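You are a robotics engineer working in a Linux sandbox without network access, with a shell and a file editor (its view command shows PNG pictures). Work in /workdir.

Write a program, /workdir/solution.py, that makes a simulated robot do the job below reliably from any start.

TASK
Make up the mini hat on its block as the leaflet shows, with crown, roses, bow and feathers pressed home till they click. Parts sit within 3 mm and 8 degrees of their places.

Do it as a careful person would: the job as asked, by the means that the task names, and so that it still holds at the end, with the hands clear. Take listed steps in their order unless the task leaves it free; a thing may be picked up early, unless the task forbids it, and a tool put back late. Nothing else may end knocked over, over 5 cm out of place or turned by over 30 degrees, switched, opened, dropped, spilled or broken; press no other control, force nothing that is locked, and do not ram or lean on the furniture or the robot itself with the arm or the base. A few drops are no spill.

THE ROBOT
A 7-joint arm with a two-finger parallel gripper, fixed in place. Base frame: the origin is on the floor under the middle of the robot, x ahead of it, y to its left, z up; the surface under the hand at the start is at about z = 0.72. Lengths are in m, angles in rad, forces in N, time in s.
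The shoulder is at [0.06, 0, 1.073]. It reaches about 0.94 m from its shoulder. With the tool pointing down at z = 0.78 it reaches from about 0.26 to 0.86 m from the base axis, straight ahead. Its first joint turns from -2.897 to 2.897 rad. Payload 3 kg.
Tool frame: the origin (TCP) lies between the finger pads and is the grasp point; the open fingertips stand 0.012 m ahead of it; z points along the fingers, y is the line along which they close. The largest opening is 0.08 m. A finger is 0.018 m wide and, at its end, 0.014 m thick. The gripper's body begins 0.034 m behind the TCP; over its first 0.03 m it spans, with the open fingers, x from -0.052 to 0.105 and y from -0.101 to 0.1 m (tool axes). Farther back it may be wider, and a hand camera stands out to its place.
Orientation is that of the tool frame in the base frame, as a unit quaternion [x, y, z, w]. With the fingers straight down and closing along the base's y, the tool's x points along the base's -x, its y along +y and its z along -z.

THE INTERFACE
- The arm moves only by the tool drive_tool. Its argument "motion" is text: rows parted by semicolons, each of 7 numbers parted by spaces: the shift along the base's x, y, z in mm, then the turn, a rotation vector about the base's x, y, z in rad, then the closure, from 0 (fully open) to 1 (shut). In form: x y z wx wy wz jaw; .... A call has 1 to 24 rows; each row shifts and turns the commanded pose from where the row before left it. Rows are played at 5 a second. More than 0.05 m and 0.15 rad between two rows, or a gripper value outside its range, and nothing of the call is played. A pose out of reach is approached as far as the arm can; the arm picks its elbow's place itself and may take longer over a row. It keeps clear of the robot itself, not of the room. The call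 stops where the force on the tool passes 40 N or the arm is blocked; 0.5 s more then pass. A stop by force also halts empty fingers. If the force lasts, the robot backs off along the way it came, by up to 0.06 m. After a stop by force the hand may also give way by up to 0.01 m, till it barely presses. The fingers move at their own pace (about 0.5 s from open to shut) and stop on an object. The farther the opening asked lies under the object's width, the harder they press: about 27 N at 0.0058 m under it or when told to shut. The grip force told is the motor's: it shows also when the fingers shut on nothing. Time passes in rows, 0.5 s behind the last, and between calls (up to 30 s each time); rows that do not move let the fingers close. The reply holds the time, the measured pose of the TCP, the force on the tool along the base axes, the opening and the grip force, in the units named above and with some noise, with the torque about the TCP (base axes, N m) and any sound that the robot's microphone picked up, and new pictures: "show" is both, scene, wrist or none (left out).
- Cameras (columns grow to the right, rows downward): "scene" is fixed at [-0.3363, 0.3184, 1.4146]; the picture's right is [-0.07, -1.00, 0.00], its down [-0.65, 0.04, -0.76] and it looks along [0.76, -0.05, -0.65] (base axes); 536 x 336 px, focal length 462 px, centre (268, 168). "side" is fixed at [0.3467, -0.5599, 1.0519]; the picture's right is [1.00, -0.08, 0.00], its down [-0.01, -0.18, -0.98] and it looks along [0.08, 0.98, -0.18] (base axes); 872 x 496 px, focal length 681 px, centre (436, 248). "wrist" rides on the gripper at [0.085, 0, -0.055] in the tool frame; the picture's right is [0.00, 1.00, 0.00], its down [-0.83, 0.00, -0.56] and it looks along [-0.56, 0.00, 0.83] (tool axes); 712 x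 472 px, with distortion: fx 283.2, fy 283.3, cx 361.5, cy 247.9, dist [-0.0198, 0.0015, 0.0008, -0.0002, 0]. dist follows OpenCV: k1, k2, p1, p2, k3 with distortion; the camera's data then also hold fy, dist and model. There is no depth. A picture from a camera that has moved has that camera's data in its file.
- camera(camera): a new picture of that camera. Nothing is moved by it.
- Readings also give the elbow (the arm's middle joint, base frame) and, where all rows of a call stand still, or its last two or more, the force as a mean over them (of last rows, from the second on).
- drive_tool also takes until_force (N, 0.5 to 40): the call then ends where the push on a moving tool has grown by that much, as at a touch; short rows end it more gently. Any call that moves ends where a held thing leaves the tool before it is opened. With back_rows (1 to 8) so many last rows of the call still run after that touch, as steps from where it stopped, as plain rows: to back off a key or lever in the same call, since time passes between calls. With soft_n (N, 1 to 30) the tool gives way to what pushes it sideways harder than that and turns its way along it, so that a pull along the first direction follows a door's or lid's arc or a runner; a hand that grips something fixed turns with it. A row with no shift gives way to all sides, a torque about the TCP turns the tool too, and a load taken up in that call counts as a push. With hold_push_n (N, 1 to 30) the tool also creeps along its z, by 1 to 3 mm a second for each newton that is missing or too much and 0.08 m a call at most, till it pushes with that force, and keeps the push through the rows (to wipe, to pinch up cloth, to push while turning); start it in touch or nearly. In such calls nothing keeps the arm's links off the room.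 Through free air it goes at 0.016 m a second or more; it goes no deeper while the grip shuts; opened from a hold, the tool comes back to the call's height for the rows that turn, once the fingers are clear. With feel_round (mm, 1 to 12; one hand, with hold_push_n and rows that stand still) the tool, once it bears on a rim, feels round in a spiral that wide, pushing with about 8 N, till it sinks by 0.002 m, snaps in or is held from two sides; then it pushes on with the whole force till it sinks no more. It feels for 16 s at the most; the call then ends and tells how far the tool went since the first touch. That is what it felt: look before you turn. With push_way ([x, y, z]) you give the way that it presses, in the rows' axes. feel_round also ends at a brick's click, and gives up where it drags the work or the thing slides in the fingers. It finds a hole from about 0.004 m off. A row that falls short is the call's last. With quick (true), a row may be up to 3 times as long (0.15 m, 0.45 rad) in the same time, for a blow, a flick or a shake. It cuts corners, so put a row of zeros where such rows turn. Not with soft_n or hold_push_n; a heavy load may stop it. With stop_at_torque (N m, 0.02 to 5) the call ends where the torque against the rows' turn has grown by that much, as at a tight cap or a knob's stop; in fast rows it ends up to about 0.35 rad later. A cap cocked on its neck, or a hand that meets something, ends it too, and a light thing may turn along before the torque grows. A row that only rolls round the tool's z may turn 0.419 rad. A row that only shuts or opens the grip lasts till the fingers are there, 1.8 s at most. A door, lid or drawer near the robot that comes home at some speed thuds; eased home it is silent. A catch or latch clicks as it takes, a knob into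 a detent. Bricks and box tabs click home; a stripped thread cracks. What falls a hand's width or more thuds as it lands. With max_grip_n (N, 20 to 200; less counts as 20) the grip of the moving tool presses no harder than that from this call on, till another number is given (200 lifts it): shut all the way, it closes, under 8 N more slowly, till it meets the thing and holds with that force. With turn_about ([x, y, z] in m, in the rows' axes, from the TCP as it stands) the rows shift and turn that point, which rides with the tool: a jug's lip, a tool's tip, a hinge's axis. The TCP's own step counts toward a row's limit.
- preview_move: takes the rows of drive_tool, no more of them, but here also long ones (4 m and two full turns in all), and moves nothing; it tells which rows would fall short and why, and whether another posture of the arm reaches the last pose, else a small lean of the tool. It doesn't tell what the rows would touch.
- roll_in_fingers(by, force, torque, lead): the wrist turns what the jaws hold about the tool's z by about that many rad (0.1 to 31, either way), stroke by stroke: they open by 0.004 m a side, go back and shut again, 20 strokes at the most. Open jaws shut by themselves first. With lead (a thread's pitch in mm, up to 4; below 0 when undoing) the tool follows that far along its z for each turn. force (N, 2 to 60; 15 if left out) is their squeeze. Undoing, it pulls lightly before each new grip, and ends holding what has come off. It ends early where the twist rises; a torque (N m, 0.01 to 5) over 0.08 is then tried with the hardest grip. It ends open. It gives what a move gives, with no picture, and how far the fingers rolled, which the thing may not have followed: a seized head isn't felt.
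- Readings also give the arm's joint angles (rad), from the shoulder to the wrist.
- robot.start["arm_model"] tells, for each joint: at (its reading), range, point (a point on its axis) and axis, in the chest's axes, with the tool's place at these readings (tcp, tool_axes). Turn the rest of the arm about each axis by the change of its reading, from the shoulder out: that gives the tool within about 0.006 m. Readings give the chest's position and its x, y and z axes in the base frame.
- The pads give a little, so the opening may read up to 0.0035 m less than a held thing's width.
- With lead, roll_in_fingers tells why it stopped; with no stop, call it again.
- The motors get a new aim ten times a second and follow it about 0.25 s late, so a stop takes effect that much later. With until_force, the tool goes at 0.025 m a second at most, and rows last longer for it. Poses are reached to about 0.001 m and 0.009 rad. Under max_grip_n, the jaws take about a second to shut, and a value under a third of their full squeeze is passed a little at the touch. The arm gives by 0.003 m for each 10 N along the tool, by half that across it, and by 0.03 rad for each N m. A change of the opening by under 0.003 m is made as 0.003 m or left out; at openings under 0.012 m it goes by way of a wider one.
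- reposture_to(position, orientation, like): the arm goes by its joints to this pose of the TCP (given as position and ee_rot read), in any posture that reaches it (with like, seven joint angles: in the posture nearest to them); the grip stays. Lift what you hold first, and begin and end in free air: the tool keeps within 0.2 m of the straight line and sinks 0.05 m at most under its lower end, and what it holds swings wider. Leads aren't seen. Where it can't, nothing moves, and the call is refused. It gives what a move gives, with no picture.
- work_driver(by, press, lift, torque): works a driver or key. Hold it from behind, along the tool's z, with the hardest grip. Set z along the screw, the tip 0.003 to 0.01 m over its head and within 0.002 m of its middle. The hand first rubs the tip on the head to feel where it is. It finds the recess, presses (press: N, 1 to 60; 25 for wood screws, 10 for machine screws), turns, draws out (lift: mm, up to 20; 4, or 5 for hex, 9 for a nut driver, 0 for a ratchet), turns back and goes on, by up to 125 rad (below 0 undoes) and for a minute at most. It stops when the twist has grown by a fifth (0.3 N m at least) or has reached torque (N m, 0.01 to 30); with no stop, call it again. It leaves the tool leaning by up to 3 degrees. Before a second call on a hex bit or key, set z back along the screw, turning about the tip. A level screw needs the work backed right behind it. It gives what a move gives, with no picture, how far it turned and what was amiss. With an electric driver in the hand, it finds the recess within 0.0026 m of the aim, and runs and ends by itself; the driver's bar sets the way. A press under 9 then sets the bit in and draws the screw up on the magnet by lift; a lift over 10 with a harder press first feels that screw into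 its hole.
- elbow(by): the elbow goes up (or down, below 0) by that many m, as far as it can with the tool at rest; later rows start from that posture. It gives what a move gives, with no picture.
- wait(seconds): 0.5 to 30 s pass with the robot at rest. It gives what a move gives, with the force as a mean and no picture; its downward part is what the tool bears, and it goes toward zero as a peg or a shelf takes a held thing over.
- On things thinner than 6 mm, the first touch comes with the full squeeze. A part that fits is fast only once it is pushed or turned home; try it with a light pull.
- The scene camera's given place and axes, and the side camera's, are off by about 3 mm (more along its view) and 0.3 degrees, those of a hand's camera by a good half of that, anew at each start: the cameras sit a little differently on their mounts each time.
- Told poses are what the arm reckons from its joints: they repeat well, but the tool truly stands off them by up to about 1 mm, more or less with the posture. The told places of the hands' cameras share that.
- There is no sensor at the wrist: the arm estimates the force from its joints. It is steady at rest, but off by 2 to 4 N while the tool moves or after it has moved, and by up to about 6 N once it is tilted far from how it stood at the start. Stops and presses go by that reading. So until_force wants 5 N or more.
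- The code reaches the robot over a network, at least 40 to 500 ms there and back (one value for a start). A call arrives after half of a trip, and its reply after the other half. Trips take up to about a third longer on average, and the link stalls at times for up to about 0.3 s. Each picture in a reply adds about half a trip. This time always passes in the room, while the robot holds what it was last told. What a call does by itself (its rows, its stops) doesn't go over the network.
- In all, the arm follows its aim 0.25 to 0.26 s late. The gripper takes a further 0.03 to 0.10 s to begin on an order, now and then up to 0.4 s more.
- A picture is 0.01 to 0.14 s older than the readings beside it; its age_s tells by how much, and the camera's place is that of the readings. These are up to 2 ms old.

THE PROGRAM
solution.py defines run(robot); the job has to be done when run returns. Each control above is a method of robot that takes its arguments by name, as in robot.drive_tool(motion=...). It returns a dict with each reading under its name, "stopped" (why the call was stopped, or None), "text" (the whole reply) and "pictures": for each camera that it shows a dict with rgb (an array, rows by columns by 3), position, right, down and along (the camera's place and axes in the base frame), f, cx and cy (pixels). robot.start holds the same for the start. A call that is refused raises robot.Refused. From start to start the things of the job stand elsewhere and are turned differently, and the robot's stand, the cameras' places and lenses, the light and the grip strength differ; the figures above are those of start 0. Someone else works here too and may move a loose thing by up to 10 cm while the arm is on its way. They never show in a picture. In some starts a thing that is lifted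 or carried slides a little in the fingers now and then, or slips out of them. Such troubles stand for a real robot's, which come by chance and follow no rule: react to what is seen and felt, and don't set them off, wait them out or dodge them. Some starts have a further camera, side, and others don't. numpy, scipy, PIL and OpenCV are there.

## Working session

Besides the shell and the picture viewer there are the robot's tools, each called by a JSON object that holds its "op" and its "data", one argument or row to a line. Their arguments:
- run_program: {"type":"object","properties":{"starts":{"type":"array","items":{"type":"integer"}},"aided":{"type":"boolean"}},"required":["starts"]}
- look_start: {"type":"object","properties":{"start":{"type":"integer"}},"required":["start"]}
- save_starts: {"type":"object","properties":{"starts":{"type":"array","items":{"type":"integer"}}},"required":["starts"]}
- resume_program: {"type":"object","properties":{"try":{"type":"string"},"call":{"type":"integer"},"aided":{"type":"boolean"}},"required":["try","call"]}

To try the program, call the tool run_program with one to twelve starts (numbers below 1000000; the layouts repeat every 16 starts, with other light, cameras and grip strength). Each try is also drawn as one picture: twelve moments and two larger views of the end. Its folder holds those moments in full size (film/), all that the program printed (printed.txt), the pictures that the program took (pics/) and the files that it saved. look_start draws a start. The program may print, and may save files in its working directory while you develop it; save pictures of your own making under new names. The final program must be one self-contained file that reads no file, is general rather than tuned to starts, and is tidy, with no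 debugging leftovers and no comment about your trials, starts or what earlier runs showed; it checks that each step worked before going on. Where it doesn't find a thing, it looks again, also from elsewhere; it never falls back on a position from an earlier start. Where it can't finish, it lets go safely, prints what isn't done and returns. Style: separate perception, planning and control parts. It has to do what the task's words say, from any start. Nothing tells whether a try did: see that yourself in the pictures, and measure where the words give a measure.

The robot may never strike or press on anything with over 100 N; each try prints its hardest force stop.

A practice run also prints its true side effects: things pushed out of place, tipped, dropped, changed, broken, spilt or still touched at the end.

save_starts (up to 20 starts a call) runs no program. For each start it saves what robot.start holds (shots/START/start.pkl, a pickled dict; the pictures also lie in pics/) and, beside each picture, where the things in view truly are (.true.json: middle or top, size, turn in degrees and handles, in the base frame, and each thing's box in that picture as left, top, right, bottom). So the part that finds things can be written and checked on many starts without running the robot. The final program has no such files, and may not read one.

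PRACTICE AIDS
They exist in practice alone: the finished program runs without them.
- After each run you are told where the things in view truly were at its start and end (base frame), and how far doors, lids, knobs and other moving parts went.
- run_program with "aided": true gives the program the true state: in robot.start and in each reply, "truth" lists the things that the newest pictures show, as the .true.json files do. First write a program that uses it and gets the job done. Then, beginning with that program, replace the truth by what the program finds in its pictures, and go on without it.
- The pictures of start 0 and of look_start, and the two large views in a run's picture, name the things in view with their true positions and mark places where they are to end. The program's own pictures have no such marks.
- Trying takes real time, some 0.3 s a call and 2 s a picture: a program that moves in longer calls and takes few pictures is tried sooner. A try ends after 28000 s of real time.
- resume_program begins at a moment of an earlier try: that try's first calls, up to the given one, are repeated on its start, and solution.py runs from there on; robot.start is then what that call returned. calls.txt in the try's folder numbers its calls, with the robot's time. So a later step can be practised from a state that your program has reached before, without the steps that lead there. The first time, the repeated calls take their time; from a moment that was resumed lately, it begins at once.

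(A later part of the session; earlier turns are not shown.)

```bash
cd /workdir && cat src/00_head.py src/10_models.py
```

```text
"""Makes up the mini hat on its block, in the order of the leaflet.

Sections: poses and part models, perception, planning, control, the job.
Lengths are in m, angles in rad, poses are 4x4 matrices in the base frame.
"""
import copy
from contextlib import suppress
from dataclasses import dataclass, field

import cv2
import numpy as np
from scipy.ndimage import gaussian_filter1d, minimum_filter1d
from scipy.spatial import ConvexHull, cKDTree
from scipy.spatial.transform import Rotation

MM = 0.001
DEG = np.pi / 180
TABLE_Z = 0.72
UP = np.array([0.0, 0.0, 1.0])
SHOULDER = np.array([0.06, 0.0, 1.073])
FINGERS_DOWN = np.diag([-1.0, 1.0, -1.0])


class Trouble(Exception):
    """A step did not work out."""


class Missed(Trouble):
    """The held part has not gone into its place."""


class Hopeless(Exception):
    """Trying again would not help."""


# ======================================================================================
# Poses
# ======================================================================================

def turn(vector):
    return Rotation.from_rotvec(vector).as_matrix()


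def rotvec(matrix):
    return Rotation.from_matrix(matrix).as_rotvec()


def pose(position=(0, 0, 0), axes=None):
    result = np.eye(4)
    result[:3, 3] = position
    if axes is not None:
        result[:3, :3] = axes
    return result


def upright(position, yaw=0.0):
    return pose(position, turn(UP * yaw))


def inverse(frame):
    return pose(-frame[:3, 3] @ frame[:3, :3], frame[:3, :3].T)


def apply(frame, points):
    return np.asarray(points) @ frame[:3, :3].T + frame[:3, 3]


def shifted(frame, shift):
    return pose(frame[:3, 3] + shift, frame[:3, :3])


def unit(vector):
    return vector / np.maximum(np.linalg.norm(vector, axis=-1, keepdims=True), 1e-12)


def heading(angle):
    return np.array([np.cos(angle), np.sin(angle), 0.0])


def wrap(angle, low=-np.pi):
    return (angle - low) % (2 * np.pi) + low


def swing(start, end):
    """Rotation vector of the shortest turn from one direction to another."""
    normal = np.cross(start, end)
    return unit(normal) * np.arctan2(np.linalg.norm(normal), start @ end)


def near(frame, other, distance, angle):
    return (np.linalg.norm((frame - other)[:3, 3]) < distance
            and np.linalg.norm(rotvec(frame[:3, :3] @ other[:3, :3].T)) < angle)


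def yaw_of(frame):
    axes = turn(swing(frame[:3, 2], UP)) @ frame[:3, :3]
    return np.arctan2(axes[1, 0], axes[0, 0])


def tilt_of(frame):
    return np.arccos(np.clip(frame[2, 2], -1, 1))


def bearing(point):
    """Direction from the shoulder to a point, seen from above."""
    return np.arctan2(point[1] - SHOULDER[1], point[0] - SHOULDER[0])


def tool_axes(yaw, lean=(0, 0, 0)):
    """Fingers down, turned by yaw about the vertical, then leaned by a rotation vector."""
    return turn(lean) @ turn(UP * yaw) @ FINGERS_DOWN


def tool_angles(tool):
    """Inverse of tool_axes; the yaw is unwrapped to the range that the last joint covers."""
    lean = swing(-UP, tool[:3, 2])
    axes = turn(-lean) @ tool[:3, :3] @ FINGERS_DOWN
    outward = bearing(tool[:3, 3])
    return outward + wrap(np.arctan2(axes[1, 0], axes[0, 0]) - outward, -2.355), lean


def glide(start, end, step, turn_step=0.135):
    """Tool poses after start up to end: a straight line that turns the way the wrist can."""
    (yaw0, lean0), (yaw1, lean1) = tool_angles(start), tool_angles(end)
    shift = end[:3, 3] - start[:3, 3]
    angle = np.hypot(yaw1 - yaw0, np.linalg.norm(lean1 - lean0))
    count = int(max(1, np.ceil(np.linalg.norm(shift) / step), np.ceil(angle / turn_step)))
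    return [pose(start[:3, 3] + shift * s, tool_axes(yaw0 + (yaw1 - yaw0) * s, lean0 + (lean1 - lean0) * s))
            for s in np.arange(1, count + 1) / count]


# ======================================================================================
# Shapes of the parts and of the hand (given in mm, kept in m)
# ======================================================================================

class Piece:
    """A convex solid of one colour."""

    def __init__(self, colour, corners):
        self.colour = colour
        self.corners = np.array(corners, float) * MM
        self.hull = ConvexHull(self.corners)
        self.planes = np.unique(self.hull.equations.round(6), axis=0)
        self.middle = self.corners.mean(0)
        self.radius = np.linalg.norm(self.corners - self.middle, axis=1).max()

    def entry(self, eye, ends, grow=0.0):
        """Share of the way from eye to each end at which the ray enters; inf where it misses."""
        result = np.full(len(ends), np.inf)
        near = np.linalg.norm(np.cross(unit(ends - eye), self.middle - eye), axis=1) < self.radius + 2 * grow
        height = self.planes[:, :3] @ eye + self.planes[:, 3] - grow
        rate = (ends[near] - eye) @ self.planes[:, :3].T + 1e-15
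        crossing = -height / rate
        enter = np.where(rate < 0, crossing, 0).max(1)
        result[near] = np.where(enter < np.where(rate > 0, crossing, np.inf).min(1), enter, np.inf)
        return result

    def core(self):
        """Points well inside."""
        return 0.6 * self.corners + 0.4 * self.middle

    def skin(self, spacing):
        """Points spread over the surface."""
        faces = self.corners[self.hull.simplices]
        areas = np.linalg.norm(np.cross(faces[:, 1] - faces[:, 0], faces[:, 2] - faces[:, 0]), axis=1) / 2
        faces = np.repeat(faces, np.ceil(5 * areas / spacing ** 2).astype(int), axis=0)
        weights = np.random.default_rng(0).dirichlet((1, 1, 1), len(faces))
        return np.vstack([self.corners, np.einsum('ij,ijk->ik', weights, faces)])


@dataclass
class Handle:
    """A place where the fingers can close on a part."""
    middle: tuple
    width: float
    spins: range = range(0, 360, 15)    # the closing lines that it offers, in degrees from the part's y
    skew: int = 0       # for a part that lies on its side: degrees by which the closing line is off square to it
    slant: int = 0      # degrees by which the fingers had better be pitched
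    cost: float = 0.0
    seats: bool = True  # False if it only serves to lay the part down another way

    def __post_init__(self):
        self.middle, self.width = np.array(self.middle) * MM, self.width * MM


@dataclass(eq=False)
class Part:
    name: str
    pieces: list
    rings: list = field(default_factory=list)   # circles on top faces: x, y, z, radius
    handles: list = field(default_factory=list)
    rests: tuple = ((0, 0),)                    # ways of lying, the usual one first: leans about x and y in degrees
    period: float = 0.0                         # turn about z that leaves it unchanged; 0 if round
    lead: float = 0.0                           # how far it travels into or onto its seat
    drop: float = 0.0                           # how much of that it slides by its own weight
    clicks: bool = False

    def __post_init__(self):
        self.rests = [turn(np.array([*leans, 0]) * DEG) for leans in self.rests]
        self.corners = np.vstack([piece.corners for piece in self.pieces])
        self.middle = (self.corners.min(0) + self.corners.max(0)) / 2
        self.radius = np.linalg.norm(self.corners - self.middle, axis=1).max()
        spacing = 2.5 * MM if self.radius < 0.06 else 4 * MM
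        self.skin = thinned(np.vstack([piece.skin(spacing) for piece in self.pieces]), spacing)


def thinned(points, spacing):
    """The first point of each cell of a grid."""
    return points[np.unique(np.floor(points / spacing), axis=0, return_index=True)[1]]


def circle(x, y, z, radius, count):
    angles = np.arange(count) * 2 * np.pi / count
    return np.c_[x + radius * np.cos(angles), y + radius * np.sin(angles), np.full(count, z)]


def lathe(colour, profile, x=0.0, y=0.0):
    sides = int(np.clip(8 * np.sqrt(max(radius for radius, _ in profile)), 12, 72))
    return Piece(colour, np.vstack([circle(x, y, z, radius, sides) for radius, z in profile]))


def box(colour, xs, ys, zs):
    return Piece(colour, [(x, y, z) for x in xs for y in ys for z in zs])


def tube(colour, inner, outer, height, count=24):
    angles = np.arange(count + 1) * 2 * np.pi / count
    return [Piece(colour, [heading(a) * r + UP * z for a in ends for r in (inner, outer) for z in (0, height)])
            for ends in zip(angles, angles[1:])]


def stem():
    return lathe('green', [(1.2, -9), (1.8, -8), (1.8, 0)])


def make_rose(colour):
    bloom = lathe(colour, [(8.5, 3.5), (12.6, 7), (13.7, 14), (11.3, 16.8), (4.5, 19)])
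    return Part(colour + ' rose', [bloom, lathe('green', [(4.5, 0), (5, 3.5)]), stem()],
                handles=[Handle((0, 0, 11), 27)],
                rests=((0, 0), (0, 52), (0, 90), (0, 105), (0, 180)), lead=9 * MM, clicks=True)


def make_bow():
    sections = [(4, 2.9, 4.8, 12.4), (14, 5.5, 2.5, 16.6), (16.6, 4, 4.1, 16.1)]
    wings = [Piece('blue', [(side * x, y, z) for x, half, *zs in sections for y in (-half, half) for z in zs])
             for side in (-1, 1)]
    knot = lathe('blue', [(4, 0), (5.6, 3), (5.6, 13), (4, 16.3)])
    by_the_wings = [Handle((0, y, 10), 33, (90, 270), cost=1, seats=False) for y in (-2, 2)]
    return Part('bow', [knot, *wings, stem()], handles=[Handle((0, 0, 9), 12, (0, 180)), *by_the_wings],
                rests=((0, 0), (0, 38), (90, 0), (0, 90), (105, 0), (0, 180)), period=np.pi, lead=9 * MM, clicks=True)


def make_feather(name):
    blades = [[(-2.5, 16), (2.2, 16), (-6.5, 30), (6.5, 30), (-8.2, 48), (13.6, 48)],
              [(-8.2, 48), (13.6, 48), (-6.3, 64), (20, 64), (0.7, 73), (22.8, 73), (8.7, 78), (21, 78), (16.5, 79.3)]]
    vane = [Piece('vane', [(x, y, z) for x, z in blade for y in (-0.2, 0.2)]) for blade in blades]
    ferrule = lathe('brass', [(5.5, 0), (5.5, 11.5), (5.2, 14.3), (3, 16.2)])
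    by_the_vane = [Handle((3, 0, 52), 3, (0, 180)), Handle((5, 0, 62), 3, (0, 180), cost=0.4)]
    by_the_ferrule = [Handle((0, y, 11), 11, (90, 270) if y else (0, 180), cost=1, seats=False) for y in (-2, 0, 2)]
    return Part(name, [ferrule, *vane, stem()], handles=by_the_vane + by_the_ferrule,
                rests=((94, 0), (-94, 0), (0, 77)), period=2 * np.pi, lead=9 * MM, clicks=True)


SOCKETS = {name: heading(angle * DEG)[:2] * 52 for name, angle in (
    ('red rose', 195), ('pink rose', 245), ('yellow rose', 295), ('bow', 345),
    ('left feather', 145), ('right feather', 35))}
RACK_HOLES = [(x, y, 44) for x in (-30, 30) for y in (-90, -30, 30, 90)]

BLOCK = Part('block', [lathe('brown', [(62, 20.7), (62, 28)]), lathe('black', [(61.5, 0), (61.5, 8.4)]),
                       lathe('brown', [(17.5, 28), (17.5, 49), (12.5, 58)])], rings=[(0, 0, 58.1, 3.28)])
RACK = Part('rack', [box('wood', (-55, 55), (-115, 115), (0, 44))], period=np.pi)
BRIM = Part('brim', [lathe('straw', [(75.3, 3.4), (75.3, 3.6)]), lathe('any', [(80, 0), (80, 3.4)]),
                     lathe('straw', [(22, 3.5), (22, 15), (20.5, 18.4)]),
                     *[lathe('green', [(5.45, 3.5), (5.45, 14.3)], *at) for at in SOCKETS.values()]],
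            rings=[(0, 0, 18.4, 18.1), *[(*at, 14.3, 2.37) for at in SOCKETS.values()]],
            handles=[Handle((0, 0, 11), 44),
                     *[Handle((*at, 11.5), 11, cost=1.5, seats=False) for at in SOCKETS.values()]],
            period=2 * np.pi, lead=30 * MM)
# Pads that are upright on the crown's thin wall can wedge in it, so it is held aslant.
CROWN = Part('crown', [lathe('straw', [(25.5, 0), (25.5, 42.2), (22.2, 46)])],
             rings=[(0, 0, 46.1, 4.5), (0, 0, 46.1, 2.0)], handles=[Handle((0, 0, 31), 51, slant=18)],
             rests=((0, 0), (0, 90), (0, 180)), lead=26.5 * MM, clicks=True)
BAND = Part('band', tube('purple', 26.65, 29.3, 13.3), handles=[Handle((0, 0, 7), 58.5)], lead=45 * MM)
PIN = Part('pin', [lathe('pearl', [(4, -10), (6.3, -6), (7.5, -1), (7.3, 2.5), (5.8, 6.5), (3.5, 9), (1, 10)]),
                   lathe('steel', [(0.6, -45), (1.25, -44), (1.25, -10)])],
           handles=[Handle((0, 0, 0), 15 + abs(skew) / 80, range(0, 360, 6), skew, cost=(skew / 40) ** 2, seats=not skew)
                    for skew in (0, 20, -20, 38, -38, 52, -52, 63, -63, 72, -72, 79, -79)],
           rests=((0, 81.5),), lead=35 * MM, drop=5 * MM)
ROSES = [make_rose(colour) for colour in ('red', 'pink', 'yellow')]
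BOW = make_bow()
FEATHERS = [make_feather(name) for name in ('left feather', 'right feather')]
TRIMMINGS = [*ROSES, BOW, *FEATHERS]


def seat_of(part):
    """The thing that a part goes on, and the part's pose there."""
    if part is BRIM:
        return BLOCK, pose(UP * 28 * MM)
    if part is PIN:
        return CROWN, pose(UP * 56 * MM)
    if part in TRIMMINGS:
        return BRIM, pose(np.array([*SOCKETS[part.name], 14.3]) * MM)
    return BRIM, pose(UP * (3.5 if part is CROWN else 4) * MM)


def finger_boxes(gap):
    """Lowest and highest corners of the boxes round both fingers, in tool axes."""
    inner = gap / 2 / MM
    right = [((-9.5, inner, -8), (9.5, inner + 15.5, 12.5)), ((-11, inner + 1, -34), (11, inner + 27, -8))]
    left = [((low[0], -high[1], low[2]), (high[0], -low[1], high[2])) for low, high in right]
    return np.array(right + left) * MM


BODY_BOXES = np.array([((-22, -102, -60), (22, 102, -34)), ((-29, -104, -130), (29, 104, -60)),
                       ((-52, -22, -100), (-22, 22, -47)), ((22, -17, -110), (108, 17, -48)),
                       ((-60, -60, -290), (60, 60, -110))]) * MM
```

```bash
cd /workdir && cat src/40_search.py
```

```text
# ======================================================================================
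# Perception: finding the parts, and whatever else stands about
# ======================================================================================

CELL = 3 * MM
HUNCH, FAIR, SURE = 0.2, 0.36, 0.52     # merits of a fit: worth a look, enough where a part is expected, enough anywhere


def resting(part, rest, yaw, place, floor=TABLE_Z):
    """Pose of a part that lies on a level floor, with its first piece over the place."""
    axes = turn(UP * yaw) @ rest
    position = np.array([*place[:2], 0]) - axes @ part.pieces[0].middle
    position[2] = floor - (part.corners @ axes[2]).min()
    return pose(position, axes)


def likeness_at(views, colour, points, others=(), floor=TABLE_Z, unseen=0.0):
    """Likeness of a table of points to a colour, in the views where nothing hides them; nearer views count more."""
    total, weight = unseen, 1.0
    for view in views:
        pixels = view.project(points)
        share = sample(view.uncovered(others, floor), pixels) / np.linalg.norm(points - view.camera[:3, 3], axis=-1) ** 4
        total, weight = total + share * view.likeness(colour, pixels), weight + share
    return (total / weight).astype(np.float32)


def response(likeness, part, frame):
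    """For each cell, by how much the likeness within the part's plan exceeds that on its brightest side."""
    half = int(part.radius / CELL) + 18
    plan = np.zeros((2 * half + 1,) * 2, np.uint8)
    for piece in part.pieces:
        if piece.colour == part.pieces[0].colour:
            cells = (apply(frame, piece.corners)[:, :2] / CELL + half).round().astype(np.int32)
            cv2.fillConvexPoly(plan, cv2.convexHull(cells), 1)
    border = cv2.dilate(plan, cv2.getStructuringElement(cv2.MORPH_ELLIPSE, (11, 11))) - cv2.dilate(plan, np.ones((3, 3)))
    smear = max(np.ptp(apply(frame, part.pieces[0].corners)[:, 2]) - 0.018, MM) / 2.5
    sides = np.floor(np.arctan2(*(np.indices(plan.shape) - half)) / (60 * DEG)) % 6
    inside, *outside = (cv2.filter2D(likeness, -1, cv2.GaussianBlur(area / area.sum(), (0, 0), smear / CELL))
                        for area in [plan] + [border * (sides == side) for side in range(6)])
    return inside - 0.4 * (np.max(outside, 0) + np.mean(outside, 0))


def yaws_of(part, axes, step=15 * DEG):
    """The turns about the vertical that tell apart the poses of a part that leans like those axes."""
    period = part.period if abs(axes[2, 2]) > np.cos(5 * DEG) else 2 * np.pi
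    return np.arange(0, max(period - 1e-6, 1e-6), step)


def likely_poses(part, rest, views, others, centre, radius, floor, vacant):
    """The poses at which the views show most of the part's colour in the part's shape."""
    frames = [resting(part, rest, yaw, (0, 0), floor) for yaw in yaws_of(part, rest, (6 if part is RACK else 45) * DEG)]
    ticks = np.arange(-radius - part.radius, radius + part.radius, CELL)
    height = apply(frames[0], part.pieces[0].middle)[2]
    points = np.stack(np.meshgrid(centre[0] + ticks, centre[1] + ticks, height), -1)[:, :, 0]
    likeness = likeness_at(views, part.pieces[0].colour, points, others, floor)
    likeness = cv2.morphologyEx(likeness, cv2.MORPH_CLOSE, np.ones((int(0.15 * part.radius / CELL) * 2 + 1,) * 2))
    responses = np.array([response(likeness, part, frame) for frame in frames])
    best = responses.max(0)
    peaks = np.argwhere((best == cv2.dilate(best, np.ones((11, 11)))) & (best > 0.1))
    peaks = sorted((at for at in map(tuple, peaks) if vacant(points[at])), key=lambda at: -best[at])
    return [shifted(frames[responses[:, at[0], at[1]].argmax()], points[at] * (1, 1, 0))
            for at in peaks[:6] if best[at] > 0.4 * best[peaks[0]]]


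def best_views(part, frame, views, others, count=3):
    """The views that show most of the part's outline."""
    def worth(view):
        return len(outline(part, frame, view, others)[0]) / np.linalg.norm(view.camera[:3, 3] - frame[:3, 3])
    return sorted(views, key=worth, reverse=True)[:count]


def likely_turns(part, frame, views, others):
    """The pose turned about the vertical in all ways, or, if it has marks like the brim's sockets, onto their colours."""
    centre = apply(frame, part.pieces[0].middle)
    marks = [piece for piece in part.pieces if piece.colour in COLOURS and np.linalg.norm(piece.middle[:2]) > 0.04]
    turns = [upright(centre, yaw) @ pose(-centre) @ frame for yaw in yaws_of(part, frame, (2 if marks else 15) * DEG)]
    if not marks:
        return turns
    agreement = sum(likeness_at(views, mark.colour, np.array([apply(turned, mark.core()) for turned in turns]),
                                others, frame[2, 3], unseen=0.3).mean(1) for mark in marks)
    return [turns[np.argmax(agreement)]]


def best_of(part, starts, views, others, shift):
    """The best fit from rough poses that may be off by shift mm, at any turn about the vertical."""
    def level_fit(start, seen_in, shift, about):
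        about *= len(yaws_of(part, start)) > 1
        return fit(part, start, seen_in, spread(shift, shift, about_z=about), others, pivot=pivot)

    pivot, close, best = part.pieces[0].middle, min(shift, 1.5), Fit(np.eye(4))
    for start in starts:
        seen_in = best_views(part, start, views, others)
        rough = level_fit(start, seen_in, shift, 4).pose
        turned = max((level_fit(frame, seen_in, close, 7) for frame in likely_turns(part, rough, views, others)),
                     key=Fit.merit)
        for doubt in (close, max(close, shift / 2)):
            found = level_fit(turned.pose, seen_in, doubt, 3)
            found.support *= min(1, found.seen / 60)
            best = max(best, found, key=Fit.merit)
        if best.merit() > SURE + 0.15:
            break
    return best


def matched_points(left, right):
    """Points in space that two views from side by side agree on."""
    base = right.camera[:3, 3] - left.camera[:3, 3]
    down = unit(np.cross(left.camera[:3, 2] + right.camera[:3, 2], base))
    focal, (columns, rows) = left.focal[0], np.meshgrid(np.arange(-430, 430), np.arange(-240, 240))
    rays = np.dstack([columns / focal, rows / focal, np.ones(rows.shape)]) @ [unit(base), down, np.cross(unit(base), down)]
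    images, free = [], []
    for view in (left, right):
        pixels = view.project(view.camera[:3, 3] + rays).astype(np.float32)
        images.append(cv2.remap(cv2.GaussianBlur(view.rgb, (0, 0), 0.8), pixels, None, cv2.INTER_LINEAR,
                                borderMode=cv2.BORDER_REPLICATE))
        free.append(cv2.erode(sample(view.free(), pixels), np.ones((11, 11))) > 0.5)
    matcher = cv2.StereoSGBM_create(0, 160, 5, P1=600, P2=2400, disp12MaxDiff=1, uniquenessRatio=15,
                                    speckleWindowSize=60, speckleRange=1)
    disparity = matcher.compute(*images) / 16
    texture = cv2.blur(np.abs(cv2.Sobel(images[0].mean(2), -1, 1, 0)) / 8, (3, 3))
    row, column = np.nonzero((disparity > 10) & free[0] & (texture > 2))
    disparity = disparity[row, column]
    points = left.camera[:3, 3] + rays[row, column] * (focal * np.linalg.norm(base) / disparity)[:, None]
    return points[free[1][row, np.maximum(column - disparity.round().astype(int), 0)]]


def raised_points(views):
    """Points over the table on which at least two pairs of neighbouring views agree."""
    clouds = []
    for left, right in zip(views, views[1:]):
        if left.camera[:3, 2] @ right.camera[:3, 2] > np.cos(20 * DEG):
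            points = matched_points(left, right)
            clouds.append(thinned(points[abs(points[:, 2] - TABLE_Z - 0.17) < 0.158], 3 * MM))
    points = np.vstack([np.zeros((0, 3)), *clouds])
    votes = sum(cKDTree(cloud).query(points, distance_upper_bound=8 * MM)[0] < 1 for cloud in clouds)
    return points[votes >= 2]


def flattened(points):
    """The points, with those about the largest sloping plane (the leaflet) moved onto it."""
    tall, best = points[points[:, 2] > TABLE_Z + 0.05], []
    for first, second, third in np.random.default_rng(0).choice(tall, (300, 3)) if len(tall) else ():
        normal = unit(np.cross(second - first, third - first))
        if 0.3 < abs(normal[2]) < 0.9:
            best = max(best, tall[abs((tall - first) @ normal) < 4 * MM], key=len)
    if len(best) < 300:
        return points
    normal = np.linalg.svd(best - best.mean(0), full_matrices=False)[2][2]
    level, off = unit(np.cross(normal, UP)), (points - best.mean(0)) @ normal
    low, high = np.percentile(best @ level, (1, 99))
    onto = (abs(off) < 0.025) & (points @ level > low - 0.02) & (points @ level < high + 0.02)
    points = points - np.outer(off * onto, normal)
    return points[points[:, 2] > TABLE_Z]


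def clutter_of(points, known):
    """The points that belong to no known thing, smoothed, with the gaps in their surface closed."""
    points = points[cKDTree(known).query(points, distance_upper_bound=0.02)[0] > 1]
    points = points[cKDTree(points[points[:, 2] > TABLE_Z + 0.028]).query(points)[0] < 0.02]
    points = flattened(points)
    groups = cKDTree(points).query_ball_point(thinned(points, 5 * MM), 0.012)
    points = thinned(np.array([points[group].mean(0) for group in groups if len(group) >= 8]).reshape(-1, 3), 5 * MM)
    points = points[cKDTree(points).query_ball_point(points, 0.02, return_length=True) >= 6]
    cell, half = 8 * MM, 160
    heights = np.zeros((2 * half + 1,) * 2, np.float32)
    np.maximum.at(heights, tuple((points[:, :2] / cell).round().astype(int).clip(-half, half).T + half), points[:, 2])
    closed = cv2.morphologyEx(heights, cv2.MORPH_CLOSE, np.ones((5, 5)))
    gaps = (closed > 0) & (heights == 0)
    return np.vstack([points, np.c_[(np.argwhere(gaps) - half) * cell, closed[gaps] - cell]])


def held_pose(part, in_hand, handle, view):
    """Pose of a held part in the tool frame; it counts as having slid or tipped only if that fits clearly better."""
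    def guess(sunk, doubt, axes, handicap):
        found = fit(shown, shifted(start, -UP * sunk), [view], doubt, (), axes, handle.middle)
        return (found.merit() - handicap) * (sunk == 0 or found.merit() > 0.8 * SURE), found.pose

    # A vane that is held by its faces shows only its edge.
    shown = Part(part.name, [piece for piece in part.pieces if piece.colour != 'vane']) if handle.width < 5 * MM else part
    start, closing = view.tool @ in_hand, view.tool[:3, 1]
    level = unit(np.cross(closing, UP))
    downhill = np.c_[level, closing, np.cross(level, closing)]
    plainness = np.linalg.norm(np.cross(UP, unit(apply(start, handle.middle) - view.camera[:3, 3]))) ** 2
    guesses = [guess(0, spread(0.8, 0.4, 0.4, 0.5, 0.7, 3 if part is PIN else 1), view.tool[:3, :3], 0)]
    for sunk in np.arange(0, part.corners[:, 2].max() - handle.middle[2] + 0.014, 0.005):
        if sunk < 0.012 or max(merit for merit, _ in guesses) < SURE:
            guesses.append(guess(sunk, spread(0.4, 0.4, 2.5 * plainness + 0.3, 0.5, 0.7, 1), downhill, 0.1))
    guesses.append(guess(0, spread(0.6, 0.4, 3 * plainness + 0.3, 2, 8, 3), downhill, 0.15))
    return inverse(view.tool) @ max(guesses, key=lambda entry: entry[0])[1]


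class World:
    """Where the things are, as far as the pictures have told."""

    def __init__(self):
        self.poses = {}
        self.seated = []                    # the parts that are on the hat
        self.raised = np.zeros((0, 3))      # points over the table, of known things and others
        self.clutter = np.zeros((0, 3))
        self.on_table = []                  # points known to lie on the table
        self.hunches = {}                   # places of doubtful finds

    def others(self, part):
        return [(other, frame) for other, frame in self.poses.items() if other is not part]

    def skins(self, without=None):
        return np.vstack([np.zeros((1, 3))] + [apply(frame, part.skin) for part, frame in self.others(without)])

    def note(self, part, frame):
        """Takes a new pose over; the hat moves as a whole, and the rack with what stands in it."""
        if part in self.poses and (part in (BLOCK, RACK) or part in self.seated):
            if part is RACK and frame[:3, 0] @ self.poses[RACK][:3, 0] < 0:
                frame = frame @ upright((0, 0, 0), np.pi)   # it looks the same both ways round
            change = frame @ inverse(self.poses[part])
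            for other in [p for p in TRIMMINGS if self.in_rack(p)] if part is RACK else [BLOCK, *self.seated]:
                self.poses[other] = change @ self.poses[other]
        self.poses[part] = frame

    def holes(self):
        return apply(self.poses[RACK], np.array(RACK_HOLES) * MM) if RACK in self.poses else np.zeros((0, 3))

    def free_holes(self, part):
        return [hole for hole in self.holes() if part in TRIMMINGS
                and all(np.linalg.norm(hole - frame[:3, 3]) > 0.02 for _, frame in self.others(part))]

    def hole_at(self, frame):
        return next((hole for hole in self.holes() if near(frame, pose(hole), 6 * MM, np.inf)), None)

    def in_rack(self, part):
        return part in self.poses and self.hole_at(self.poses[part]) is not None

    def seat(self, part):
        base, seat = seat_of(part)
        return self.poses[base] @ seat

    def map_table(self, views, centre):
        """Starts afresh with the large things that lie on the table, and with whatever else stands there."""
        self.poses = {part: self.poses[part] for part in [BLOCK, *self.seated] if self.seated}
        self.clutter, self.hunches = np.zeros((0, 3)), {}
        self.add((RACK, BLOCK, BRIM, CROWN, BAND), views, centre)
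        self.on_table += [point for part, frame in self.poses.items() for point in apply(frame, part.corners)]
        self.raised = raised_points(views)
        self.clutter = clutter_of(self.raised, self.skins())

    def add_small_parts(self, views, centre):
        self.add(FEATHERS, views, centre)
        for feather in filter(self.in_rack, FEATHERS):
            # Only the feathers show which way round the rack stands.
            if self.poses[feather][:3, 0] @ self.poses[RACK][:3, 0] < 0:
                self.poses[RACK] = self.poses[RACK] @ upright((0, 0, 0), np.pi)
        self.add(TRIMMINGS, views, centre)
        self.clutter = clutter_of(self.raised, self.skins())
        self.add([PIN], views, centre)

    def add(self, parts, views, centre):
        for part in parts:
            if part not in self.poses:
                found = self.search(part, views, centre, 0.55)
                if found.merit() > FAIR:
                    self.poses[part] = found.pose
                if HUNCH < found.merit() < SURE and not self.in_rack(part):
                    self.hunches[part] = apply(found.pose, part.middle)

    def find_hat(self, views, centre):
        """Looks for the brim on its block, with all that sits on it."""
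        before = self.poses[BRIM]
        pieces = [Piece(piece.colour, apply(inverse(before) @ self.poses[part], piece.corners) / MM)
                  for part in self.seated for piece in part.pieces]
        hat = Part('hat', pieces, BRIM.rings, period=BRIM.period)
        others = [(part, frame) for part, frame in self.others(BLOCK) if part not in self.seated]
        starts = likely_poses(hat, np.eye(3), views, others, centre, 0.2, before[2, 3],
                              lambda point: np.linalg.norm(point - before[:3, 3]) < 0.15)
        found = best_of(hat, starts, views, others, 10)
        # Hidden sockets leave the turn in doubt; then the hat more likely has only been pushed aside.
        pushed = fit(hat, pose(found.pose[:3, 3], before[:3, :3]), views, spread(2, 2, about_z=4), others)
        if pushed.merit() > found.merit() - 0.08:
            found = pushed
        if found.merit() > FAIR:
            self.note(BRIM, found.pose)
        return found.merit() > FAIR

    def find_again(self, part, views, centre):
        """Looks round centre for a part that may have been moved or have fallen; True if it is found."""
        if self.seated and part in (BLOCK, *self.seated):
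            return self.find_hat(views, centre)
        if part in TRIMMINGS and RACK in self.poses and np.linalg.norm(self.poses[RACK][:3, 3] - centre) < 0.15:
            if not self.confirm(RACK, views):
                self.find_again(RACK, views, centre)
        found = self.search(part, views, centre, 0.2)
        if found.merit() < SURE and part not in (BLOCK, RACK):
            found = max(found, *self.search_fallen(part, views, centre), key=Fit.merit)
        expected = np.vstack([self.holes(), self.poses.get(part, np.eye(4))[:3, 3]])
        anywhere = (FAIR + SURE) / 2 if part in TRIMMINGS else SURE
        if found.merit() < (FAIR if np.linalg.norm(expected - found.pose[:3, 3], axis=1).min() < 0.015 else anywhere):
            if found.merit() > FAIR:
                self.hunches[part] = apply(found.pose, part.middle)
            return False
        self.note(part, found.pose)
        return True

    def search(self, part, views, centre, radius):
        """Looks for a part as it is laid out: a trimming in the holes of the rack, anything else on the table."""
        if part in TRIMMINGS:
            return self.search_rack(part, views)
        return self.search_top(part, part.rests[0], None, views, centre, radius)

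    def search_fallen(self, part, views, centre):
        """The best fits of a part that has dropped into its seat, or any way up onto the table or a larger thing."""
        if seat_of(part)[0] in (BLOCK, *self.seated) and BLOCK in self.poses:
            yield best_of(part, [self.seat(part)], views, self.others(part), 1.5)
        for under in (None, RACK, BRIM, CROWN):
            if under is None or under in self.poses and under.radius > part.radius:
                for rest in part.rests:
                    yield self.search_top(part, rest, under, views, centre, 0.2)

    def search_top(self, part, rest, under, views, centre, radius):
        """Looks round centre for a part that rests in a given way on a thing's top, or on the table."""
        def vacant(point):
            covered = plan.query(point[:2])[0] < 5 * MM
            return covered == bool(under) and 0.26 < np.linalg.norm((point - SHOULDER)[:2]) < 0.95

        others = self.others(part)
        plan = cKDTree((apply(self.poses[under], under.skin) if under else np.vstack([self.skins(part), self.clutter]))[:, :2])
        floor = self.poses[under][2, 3] + under.pieces[0].corners[:, 2].max() if under else TABLE_Z
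        starts = likely_poses(part, rest, views, others, centre, radius, floor, vacant)
        return best_of(part, starts, views, others, max(6, 160 * part.radius))

    def search_rack(self, part, views):
        piece, others = part.pieces[0], self.others(part)
        starts = [upright(hole, yaw_of(self.poses[RACK])) for hole in self.free_holes(part)]
        starts.sort(key=lambda start: -likeness_at(views, piece.colour, apply(start, piece.core())[None]).mean())
        return best_of(part, starts[:2], views, others, 1.5)

    def sighted(self, part, start, views, shift, rise):
        """The pose of a part that should be within some mm of start; None if the views don't bear that out."""
        about = 3 * (len(yaws_of(part, start)) > 1)
        found = Fit(start)
        for wider in (1, 3):
            if found.merit() < SURE:
                doubt = spread(shift * wider, shift * wider, rise, about_z=about * wider ** 0.5)
                other = fit(part, start, views, doubt, self.others(part), pivot=part.pieces[0].middle)
                found = other if other.merit() > found.merit() + 0.05 else found
        # Close up, shade and gloss spoil the colours of small parts; plain parts have to show a clear outline.
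        support, colour = (0.39, 0.45) if part is BRIM else (0.39, 0.15) if part in (PIN, *TRIMMINGS) else (0.49, 0.3)
        return found.pose if found.support * min(1, found.seen / 25) > support and found.colour > colour else None

    def confirm(self, part, views):
        """Brings a pose up to date from close views; False if the part isn't about there."""
        # In the shallow view onto the seated crown, an error of height would pass for a large one of place.
        rise = 1.5 if part is CROWN and part in self.seated else 0.0 if part is RACK else 0.4
        found = self.sighted(part, self.poses[part], views, 2, rise)
        if found is not None:
            self.note(part, found)
        return found is not None

    def confirm_seated(self, part, views):
        """Whether a part that was let go at its seat now sits there."""
        base, seat = seat_of(part)[0], self.seat(part)
        found = self.sighted(part, shifted(self.poses[part], UP * (seat - self.poses[part])[2, 3]), views, 0.8, 3)
        off = np.full(3, np.inf) if found is None else (found - seat)[:3, 3]
        if abs(off[2]) < 3 * MM and np.linalg.norm(off) < 0.012:
            # The large parts show where the block has been pushed to.
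            pushed = off * (1, 1, 0) * (part in (BRIM, CROWN, BAND))
            self.note(base, shifted(self.poses[base], pushed))
            self.poses[part] = shifted(found, pushed - off)
            self.seated.append(part)
        return part in self.seated
```

```bash
cd /workdir && cat src/60_control.py src/z_trace.py src/t_inject2.py; cat lg.sh sh.py
```

```text
# ======================================================================================
# Control
# ======================================================================================

class Arm:
    """Moves the hand. Each call starts from the measured pose, so that errors don't add up."""

    def __init__(self, robot):
        self.robot, self.reply = robot, robot.start
        self.lens = calibrate(robot.start['pictures']['wrist'], self.gap)
        self.jaw = 0.0
        self.least_gap = 0.0    # under this gap the fingers have lost what they held
        self.clicked = False

    @property
    def tool(self):
        return pose(self.reply['position'], Rotation.from_quat(self.reply['ee_rot']).as_matrix())

    @property
    def gap(self):
        return self.reply['finger_gap']

    @property
    def holds(self):
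        return self.least_gap > 0

    def motion(self, tools):
        rows = [(*(new - old)[:3, 3] / MM, *rotvec(new[:3, :3] @ old[:3, :3].T), self.jaw)
                for old, new in zip([self.tool, *tools], tools[:24])]
        return '; '.join(' '.join(f'{value:.5f}' for value in row) for row in rows)

    def play(self, tools, **options):
        """Drives through the poses; True if the call was stopped."""
        self.reply = self.robot.drive_tool(motion=self.motion(tools), **options)
        self.clicked |= 'snap' in str(self.reply.get('heard'))
        if self.gap < self.least_gap:
            self.least_gap = 0.0
            raise Trouble('it slipped out of the fingers')
        return bool(self.reply['stopped'])

    def reaches(self, corners):
        tools = [tool for leg in zip([self.tool, *corners], corners) for tool in glide(*leg, 0.3, 0.7)]
        try:
            return 'would fall short' not in self.robot.preview_move(motion=self.motion(tools))
        except self.robot.Refused:
            return False

    def elbow_drift(self):
        """How far the elbow has swung off the line from shoulder to hand, as it does when the hand turns a lot."""
        return self.reply['joint angles'][2]

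    def straighten(self):
        """Swings the elbow back in small steps, with the hand at rest."""
        with suppress(self.robot.Refused):
            for _ in range(5):
                back = np.clip(self.elbow_drift(), -0.5, 0.5)
                if abs(back) > 0.15:
                    like = np.array(self.reply['joint angles']) + (back, 0, -back, 0, 0, 0, 0)
                    self.reply = self.robot.reposture_to(position=list(self.reply['position']),
                                                         orientation=list(self.reply['ee_rot']), like=like.tolist())

    def move(self, goal, step=0.04):
        """Goes straight to a pose through free air."""
        for _ in range(4):
            if self.play(glide(self.tool, goal, step)):
                raise Trouble('the hand was stopped on its way')
            if near(self.tool, goal, 2 * MM, 1.5 * DEG):
                return
        raise Trouble('a pose is out of reach')

    def lower(self, goal, force, step=2 * MM):
        """Goes over a pose and slowly down to it; True if it met that force on the way."""
        for _ in range(int((self.tool - goal)[2, 3] / (20 * step)) + 1):
            over = shifted(goal, UP * max((self.tool - goal)[2, 3] - step, 0))
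            if self.play(glide(self.tool, over, 4 * MM) + glide(over, goal, step), until_force=force):
                return True
        return False

    def draw_up(self, height):
        """Goes slowly up; False if that takes force. A single stop may come from the friction of the joints."""
        goal = shifted(self.tool, UP * height)
        return any(not self.play(glide(self.tool, goal, 2 * MM), until_force=5) or near(self.tool, goal, height / 2, np.inf)
                   for _ in range(2))

    def work_in(self):
        """Circles under a light push till the held part slips into its place."""
        self.play([self.tool] * 3, hold_push_n=15, feel_round=4, push_way=[0, 0, -1])

    def set_gap(self, gap):
        """Takes effect with the next move."""
        self.jaw, self.least_gap = float(np.clip(1 - gap / 0.08, 0, 1)), 0.0

    def open(self, gap):
        self.set_gap(gap)
        self.play([self.tool] * 2)

    def close(self, width):
        """Shuts the fingers; True if they hold something of that width."""
        self.open(0.0)
        self.clicked = False
        if abs(self.gap - width) < 1.5 * MM + 0.15 * width:
            self.least_gap = 0.5 * self.gap
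        return self.holds

    def view(self):
        self.play([self.tool], show='wrist')
        return View(self.reply['pictures']['wrist'], self.gap, self.lens)


# ---- development trace ----
import pickle as _pk, time as _tm, json as _js
_log = open('log.txt', 'w')
def _say(*a): print(*a, file=_log, flush=True)
def _p(T): return '[%.1f %.1f %.1f y%.1f t%.1f]' % (*T[:3, 3] * 1000, yaw_of(T) / DEG, tilt_of(T) / DEG)
def _t(T):
    y, l = tool_angles(T); return '[%.1f %.1f %.1f y%.0f l%.0f]' % (*T[:3, 3] * 1000, (y - bearing(T[:3, 3])) / DEG, np.linalg.norm(l) / DEG)
_state = dict(calls=0, views=0, job=None, depth=0)
class _Robot:
    def __init__(s, r): s._r = r; s.start = r.start; s.Refused = r.Refused
    def __getattr__(s, name):
        f = getattr(s._r, name)
        def call(**k):
            _state['calls'] += 1
            try: r = f(**k)
            except s.Refused as e: _say('   REFUSED', name, str(e)[:200]); raise
            if r.get('t', 0) > _state.get('cap', 1150): raise SystemError('dev cap')
            if name == 'preview_move':
                if 'would fall short' in r: _say('   #%d preview short: %s' % (_state['calls'], str(r['would fall short'])[:140]))
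                return r
            ex = {a: b for a, b in r.items() if not a.startswith(('joints allow', 'stopped in', 'mean')) and a not in ('t', 'position', 'ee_rot', 'ft_force', 'ft_torque', 'finger_gap', 'finger_force', 'joint angles', 'elbow', 'chest position', 'chest axes', 'stopped', 'text', 'pictures', 'truth')}
            st = r.get('stopped') or ''
            _say('   #%d %.0fs' % (_state['calls'], r['t']), _t(pose(r['position'], Rotation.from_quat(r['ee_rot']).as_matrix())), 'F', r['ft_force'], 'g%.1f' % (r['finger_gap'] * 1000), 'q%.2f' % r['joint angles'][2], name if name != 'drive_tool' else '',
                 {a: b for a, b in k.items() if a not in ('motion', 'position', 'orientation', 'like')} or '', 'UF' if 'as much as was asked' in st else 'STOP ' + st[:150] if st else '', str(ex)[:250] if ex else '')
            if r.get('pictures'): _state['truth'] = r.get('truth')
            return r
        return call
_NAMES = dict(block='hat block', rack='trimmings block', brim='brim', crown='crown', band='band', pin='hatpin', bow='bow')
def _truth(part, T):
    key = _NAMES.get(part.name, part.name.split()[-1]); c = apply(T, part.middle)
    L = [t for t in _state.get('truth') or [] if key in t['name']]
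    if not L: return ''
    t = min(L, key=lambda t: np.linalg.norm(t['centre'] - c)); e = (c - t['centre']) * 1000
    return 'err(%.1f %.1f %.1f) true y%.0f t%.0f' % (*e, t['yaw'], t['tilt'])
def _wrap(cls, name, show=None):
    f = getattr(cls, name)
    def g(s, *a, **k):
        if not show: _say('>', name, *[x.name for x in a if isinstance(x, Part)])
        t0 = _tm.process_time(); r = f(s, *a, **k)
        if show: _say(' ', name, show(s, r, *a, **k), '(%.1fs)' % (_tm.process_time() - t0))
        return r
    setattr(cls, name, g)
for _n in ('survey', 'find', 'take', 'release', 'set_down', 'stage', 'mount', 'line_up', 'insert', 'withdraw'): _wrap(Job, _n)
_wrap(Job, 'plan', lambda s, r, part, goals, seating: r and '%s cost %.1f h%s grip %s at %s to %s' % (part.name, r.cost, (r.handle.middle * 1000).round(), (apply(inverse(r.grip), r.handle.middle) * 1000).round(), _t(s.world.poses[part] @ r.grip), _t(r.goal @ r.grip)))
_wrap(World, 'search', lambda s, r, part, *a: '%s %s m%.2f' % (part.name, _p(r.pose), r.merit()))
_wrap(World, 'find_again', lambda s, r, part, *a: '%s %s %s' % (part.name, r, (_p(s.poses[part]) + ' ' + _truth(part, s.poses[part])) if r else ''))
_fit, _fits = fit, []
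def fit(*a, **k):
    r = _fit(*a, **k); _fits[:] = _fits[-1:] + [r]; return r
def _m(f): return 'm%.2f(s%.2f c%.2f n%d)' % (f.merit(), f.support, f.colour, f.seen)
_wrap(Job, 'find_hole', lambda s, r, *a: str((r * 1000).round(1)))
_wrap(World, 'confirm', lambda s, r, part, *a: '%s %s %s %s %s' % (part.name, r, _p(_fits[-1].pose), _m(_fits[-1]), _truth(part, _fits[-1].pose)))
_wrap(World, 'confirm_seated', lambda s, r, part, *a: '%s %s %s off %s %s %s' % (part.name, r, _p(_fits[-1].pose), ((_fits[-1].pose - s.poses[seat_of(part)[0]] @ seat_of(part)[1])[:3, 3] * 1000).round(1), _m(_fits[-1]), _truth(part, _fits[-1].pose)))
_held_pose = held_pose
def held_pose(part, in_hand, handle, view):
    r = _held_pose(part, in_hand, handle, view)
    _say('  held', part.name, *['%s d%s r%s;' % (_m(f), (apply(inverse(view.tool) @ f.pose, handle.middle) - apply(in_hand, handle.middle)).round(4) * 1000, (rotvec((inverse(view.tool) @ f.pose)[:3, :3] @ in_hand[:3, :3].T) / DEG).round(1)) for f in _fits], _truth(part, view.tool @ r))
    return r
_view = Arm.view
def _logged_view(s):
    v = _view(s); j = _state['job']; _state['views'] += 1
    d = dict(picture=s.reply['pictures']['wrist'], gap=s.gap, mount=s.lens.mount, white=s.lens.white, call=_state['calls'], truth=_state.get('truth'),
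             poses={p.name: T for p, T in j.world.poses.items()}, seated=[p.name for p in j.world.seated], held=j.held and j.held.name, in_hand=j.in_hand,
             handle=j.held and [h is j.handle for h in j.held.handles].index(True))
    d['picture'] = dict(d['picture'], rgb=cv2.imencode('.png', d['picture']['rgb'])[1])
    _pk.dump(d, open('v%03d.pkl' % _state['calls'], 'wb'))
    return v
Arm.view = _logged_view
_init = Job.__init__
def _logged_init(s, robot): _init(s, robot); _state['job'] = s
Job.__init__ = _logged_init
_run = run
def run(robot):
    import builtins, traceback
    globals()['print'] = lambda *a, **k: builtins.print(*a, **k) if k else (builtins.print(*a), _say('!!', *a))
    try: _run(_Robot(robot))
    except Exception: _say(traceback.format_exc()); raise
    finally:
        j = _state['job']; _pk.dump(dict(raised=j.world.raised, clutter=j.world.clutter, poses={p.name: T for p, T in j.world.poses.items()}), open('world.pkl', 'wb'))
        _say('END cpu %.0fs views %d calls %d' % (_tm.process_time(), _state['views'], _state['calls']))

_state['cap'] = 1900
_move, _plan = Arm.move, {}
def _dropping_move(arm, goal, step=0.04):
    j = _state['job']; part = j.held
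    if 'rng' not in _plan and BLOCK in j.world.poses:
        rng = _plan['rng'] = np.random.default_rng(int(abs(j.world.poses[BLOCK][0, 3]) * 1e7))
        _plan['victims'] = {FEATHERS[rng.integers(2)], [*ROSES, BOW][rng.integers(4)]}
    if part in _plan.get('victims', ()) and arm.holds and np.linalg.norm((goal - arm.tool)[:2, 3]) > 0.05:
        _plan['victims'].remove(part)
        way = glide(arm.tool, goal, 0.01); f = _plan['rng'].uniform(0, 1)
        with suppress(Trouble): _move(arm, way[int(f * len(way))], step)
        _say('!! DROP', part.name, 'at %.2f' % f, _t(arm.tool))
        arm.robot.drive_tool(motion=';'.join(['0 0 0 0 0 0 %.3f' % max(0, 1 - (arm.gap + 0.008) / 0.08)] * 3))
        arm.play([arm.tool] * 4)
    return _move(arm, goal, step)
Arm.move = _dropping_move
#!/bin/bash
for d in $(ls -dtr /workdir/runs/$1*); do python /workdir/brief.py $d $2; done
import sys,re,glob
# sh.py run "start marker" n [nth] [a]: compact log; moves without events are hidden unless a is given
L=open(glob.glob(f'/workdir/runs/{sys.argv[1]}')[0]+'/log.txt').read().split('\n')
k=int(sys.argv[4]) if len(sys.argv)>4 else 0
i=[j for j,l in enumerate(L) if l.strip().startswith(sys.argv[2])][k]; n=0
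for l in L[i:]:
    l=re.sub(r",? ?'stops so far': '[^']*'",'',l).replace('{}','').replace("{'show': 'wrist'}",'V').replace("'until_force': ",'uf'); l=re.sub(r' +',' ',l).rstrip()
    if l.startswith(' #'):
        if len(sys.argv)<6 and not re.search("UF|STOP|heard|feel|short",l): 
            if ' V' in l: print('  ',l.split(' F ')[0])
            continue
        l=re.sub(r' q\S+','',l)
    print(l[:200]); n+=1
    if n>=int(sys.argv[3]): break
```

```bash
cd /workdir && ls runs | tail -12; grep -n '!!' runs/050_start129*/log.txt | head -30; python sh.py '050_start129*' '> stage' 70 0
```

```text
049_start220
049_start221
049_start222
049_start223
049_start233
049_start236
050_start128
050_start129
050_start131
050_start135
050_start136
050_start141
251:!! DROP yellow rose at 0.15 [482.4 275.9 830.3 y71 l1]
254:!! yellow rose: it slipped out of the fingers
377:!! DROP left feather at 0.44 [527.1 368.7 926.5 y-40 l0]
380:!! left feather: it slipped out of the fingers
492:!! left feather: its tip did not find the hole
570:!! left feather: its tip did not find the hole
810:!! right feather: the hand has no way to take it
825:!! right feather: the hand has no way to take it
840:!! right feather: the hand has no way to take it
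865:!! right feather: the hand has no way to take it
882:!! right feather: the fingers met something on the way down
911:!! right feather: the hand has no way to take it
> stage left feather
 plan None (0.1s)
 plan left feather cost 9.4 h[ 0. 2. 11.] grip [0. 0. 8.] at [535.0 402.6 735.4 y-29 l4] to [217.2 569.4 735.4 y75 l4] (0.3s)
> take left feather
    #306 634s [535.4 403.2 786.1 y-30 l4]
 confirm left feather True [523.9 399.4 726.2 y102.2 t94.0] m0.57(s0.64 c0.80 n99) err(1.6 1.0 -0.2) true y102 t94 (0.1s)
    #313 646s [535.0 401.6 765.7 y-28 l4]
 held left feather m0.15(s0.24 c0.37 n65) d[-0.7 -0.1 9.5] r[ 0. 0. -0.]; m0.63(s0.71 c0.80 n54) d[ 0. 0.1 -0.3] r[-0.1 -1.1 -0.5]; err(2.1 1.0 0.2) true y102 t94
> set_down
> release
> find left feather
    #323 668s [177.6 507.3 894.5 y0 l0]
    #326 673s [252.7 537.3 894.7 y77 l0]
    #329 679s [123.5 565.9 894.5 y-77 l0]
 search left feather [483.3 247.0 764.0 y59.0 t0.0] m0.01 (2.9s)
 find_again left feather True [230.4 563.5 726.2 y-120.9 t94.0] err(1.5 1.2 -0.2) true y-121 t94 (25.2s)
 plan None (0.0s)
> stage left feather
 plan left feather cost 6.3 h[ 0. 2. 11.] grip [-4. 0. 8.] at [218.2 570.8 736.1 y75 l49] to [531.6 195.6 781.5 y107 l45] (0.9s)
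> take left feather
    #333 715s [218.9 570.5 786.2 y75 l49]
 confirm left feather True [230.6 562.7 726.2 y-120.9 t94.0] m0.46(s0.52 c0.80 n97) err(1.8 0.5 -0.2) true y-121 t94 (0.1s)
    #340 727s [218.7 570.2 765.8 y75 l49]
 held left feather m0.23(s0.31 c0.57 n74) d[-60.1 0.6 52.8] r[ 0.1 -0. -0.1]; m0.36(s0.46 c0.63 n46) d[-0.3 0. -0.3] r[ 0.2 -0.6 -0.2]; err(2.1 0.1 -1.8) true y-120 t91
> set_down
    #344 737s [532.0 195.8 806.2 y108 l45]
 held left feather m0.05(s0.11 c0.19 n155) d[57.2 -0.6 57.2] r[ 0. -0. -0.]; m0.48(s0.66 c0.54 n45) d[ 0. -0.1 0. ] r[ 0.6 -0.5 -0.4]; err(-1.6 1.6 -0.3) true y-152 t3
 #346 742s [530.6 195.4 784.5 y107 l45] F [0.4, 2.2, 2.8] g10.7 {uf5} UF
 #349 747s [533.4 194.2 785.3 y107 l45] F [0.7, 1.6, 1.9] g10.7 {uf5} UF
 #352 752s [532.5 195.2 785.2 y107 l45] F [0.5, 1.7, 1.8] g10.7 {uf5} UF
 #355 756s [532.2 196.4 785.2 y107 l45] F [-0.2, 0.6, 2.7] g10.7 {uf5} UF
 #358 761s [532.2 193.8 785.1 y108 l46] F [1.2, 0.6, 1.9] g10.7 {uf5} UF
 #361 766s [530.7 196.3 785.0 y107 l45] F [0.6, 0.9, 1.2] g10.7 {uf5} UF
 #364 771s [531.3 194.1 785.2 y107 l45] F [1.2, 0.5, 1.8] g10.7 {uf5} UF
 #367 776s [530.3 197.7 785.0 y107 l45] F [-0.9, 1.5, 2.0] g10.7 {uf5} UF
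 #370 780s [533.8 192.5 785.2 y107 l45] F [0.0, 1.3, 2.6] g10.7 {uf5} UF
 #373 785s [533.6 195.5 785.2 y108 l45] F [1.2, 0.3, 2.3] g10.7 {uf5} UF
 #376 790s [529.0 195.1 785.0 y107 l45] F [0.9, 1.8, 2.5] g10.7 {uf5} UF
 #379 795s [532.9 197.4 785.2 y107 l45] F [-0.8, 1.2, 1.3] g10.7 {uf5} UF
!! left feather: its tip did not find the hole
> set_down
> release
> find left feather
    #390 817s [181.2 507.1 894.8 y-0 l0]
    #393 822s [254.3 536.3 894.6 y76 l0]
    #396 828s [127.3 566.8 894.7 y-77 l0]
 search left feather [482.8 246.5 764.0 y-136.0 t0.0] m0.01 (1.7s)
 find_again left feather True [231.8 565.2 726.2 y-121.3 t94.0] err(2.1 1.2 -0.2) true y-121 t94 (23.4s)
> mount left feather
 plan None (0.0s)
> stage left feather
 plan left feather cost 6.3 h[ 0. 2. 11.] grip [-4. 0. 8.] at [219.7 572.6 736.1 y74 l49] to [531.6 195.6 781.5 y107 l45] (1.0s)
> take left feather
    #400 862s [219.2 572.9 786.5 y74 l49]
 confirm left feather True [231.3 564.3 726.2 y-120.4 t94.0] m0.45(s0.51 c0.77 n99) err(1.4 -0.3 -0.3) true y-121 t94 (0.2s)
    #407 875s [218.9 571.8 766.1 y75 l49]
 held left feather m0.22(s0.29 c0.56 n75) d[-60.1 -0. 52.7] r[-0. -0. 0.]; m0.39(s0.47 c0.70 n47) d[-0.3 -0.3 -0.4] r[ 0. -2.7 0.3]; err(2.0 -0.0 -0.5) true y-119 t93
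> set_down
    #411 885s [531.8 195.6 805.2 y108 l45]
 held left feather m0.04(s0.10 c0.18 n152) d[56.7 0.4 57.3] r[-0. 0. 0.]; m0.46(s0.63 c0.55 n46) d[-0. 0.1 -0.1] r[ 0.2 2.9 -0.4]; err(-0.5 1.2 -1.1) true y-145 t1
 #413 890s [531.8 194.9 784.9 y107 l45] F [1.5, 1.0, 2.3] g10.7 {uf5} UF
 #416 895s [530.9 196.1 784.8 y108 l45] F [1.8, 1.8, 1.0] g10.7 {uf5} UF
 #419 900s [532.1 194.7 785.0 y108 l45] F [1.2, 0.2, 2.1] g10.7 {uf5} UF
 #422 905s [532.2 195.5 784.9 y108 l45] F [1.9, 0.8, 2.0] g10.7 {uf5} UF
 #425 910s [533.2 193.3 784.7 y108 l45] F [0.9, 1.6, 1.1] g10.7 {uf5} UF
 #428 914s [532.1 197.8 784.9 y108 l45] F [1.4, 1.0, 2.5] g10.7 {uf5} UF
 #431 919s [530.2 195.1 784.0 y108 l45] F [2.2, 1.3, 3.4] g10.7 {uf5} UF
 #434 924s [534.4 195.1 785.1 y108 l45] F [0.5, 0.6, 1.8] g10.7 {uf5} UF
 #437 928s [530.2 197.8 785.0 y107 l45] F [2.1, 1.0, 1.8] g10.7 {uf5} UF
 #440 933s [531.5 193.1 785.1 y108 l45] F [1.1, 0.8, 1.8] g10.7 {uf5} UF
 #443 938s [532.7 197.1 785.0 y107 l45] F [1.7, -0.1, 1.6] g10.7 {uf5} UF
 #446 943s [529.7 197.0 784.5 y107 l45] F [1.4, 0.9, 1.9] g10.7 {uf5} UF
!! left feather: its tip did not find the hole
> set_down
> release
> find left feather
    #457 965s [181.2 508.8 894.0 y-0 l0]
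    #460 970s [254.8 536.5 893.9 y77 l0]
    #463 976s [127.7 566.9 893.5 y-76 l0]
 search left feather [483.7 247.7 764.0 y13.7 t0.0] m0.01 (1.4s)
 find_again left feather True [230.4 566.3 726.2 y-120.5 t94.0] err(0.5 0.8 -0.2) true y-121 t94 (22.5s)
> mount left feather
 plan None (0.0s)
> stage left feather
 plan left feather cost 6.3 h[ 0. 2. 11.] grip [-4. 0. 8.] at [218.1 573.5 736.1 y75 l49] to [531.6 195.6 781.5 y107 l45] (0.8s)
> take left feather
    #467 1009s [218.3 573.7 786.1 y75 l49]
 confirm left feather True [231.6 565.2 726.2 y-120.5 t94.0] m0.45(s0.50 c0.81 n99) err(1.7 -0.3 -0.2) true y-121 t94 (0.1s)
```

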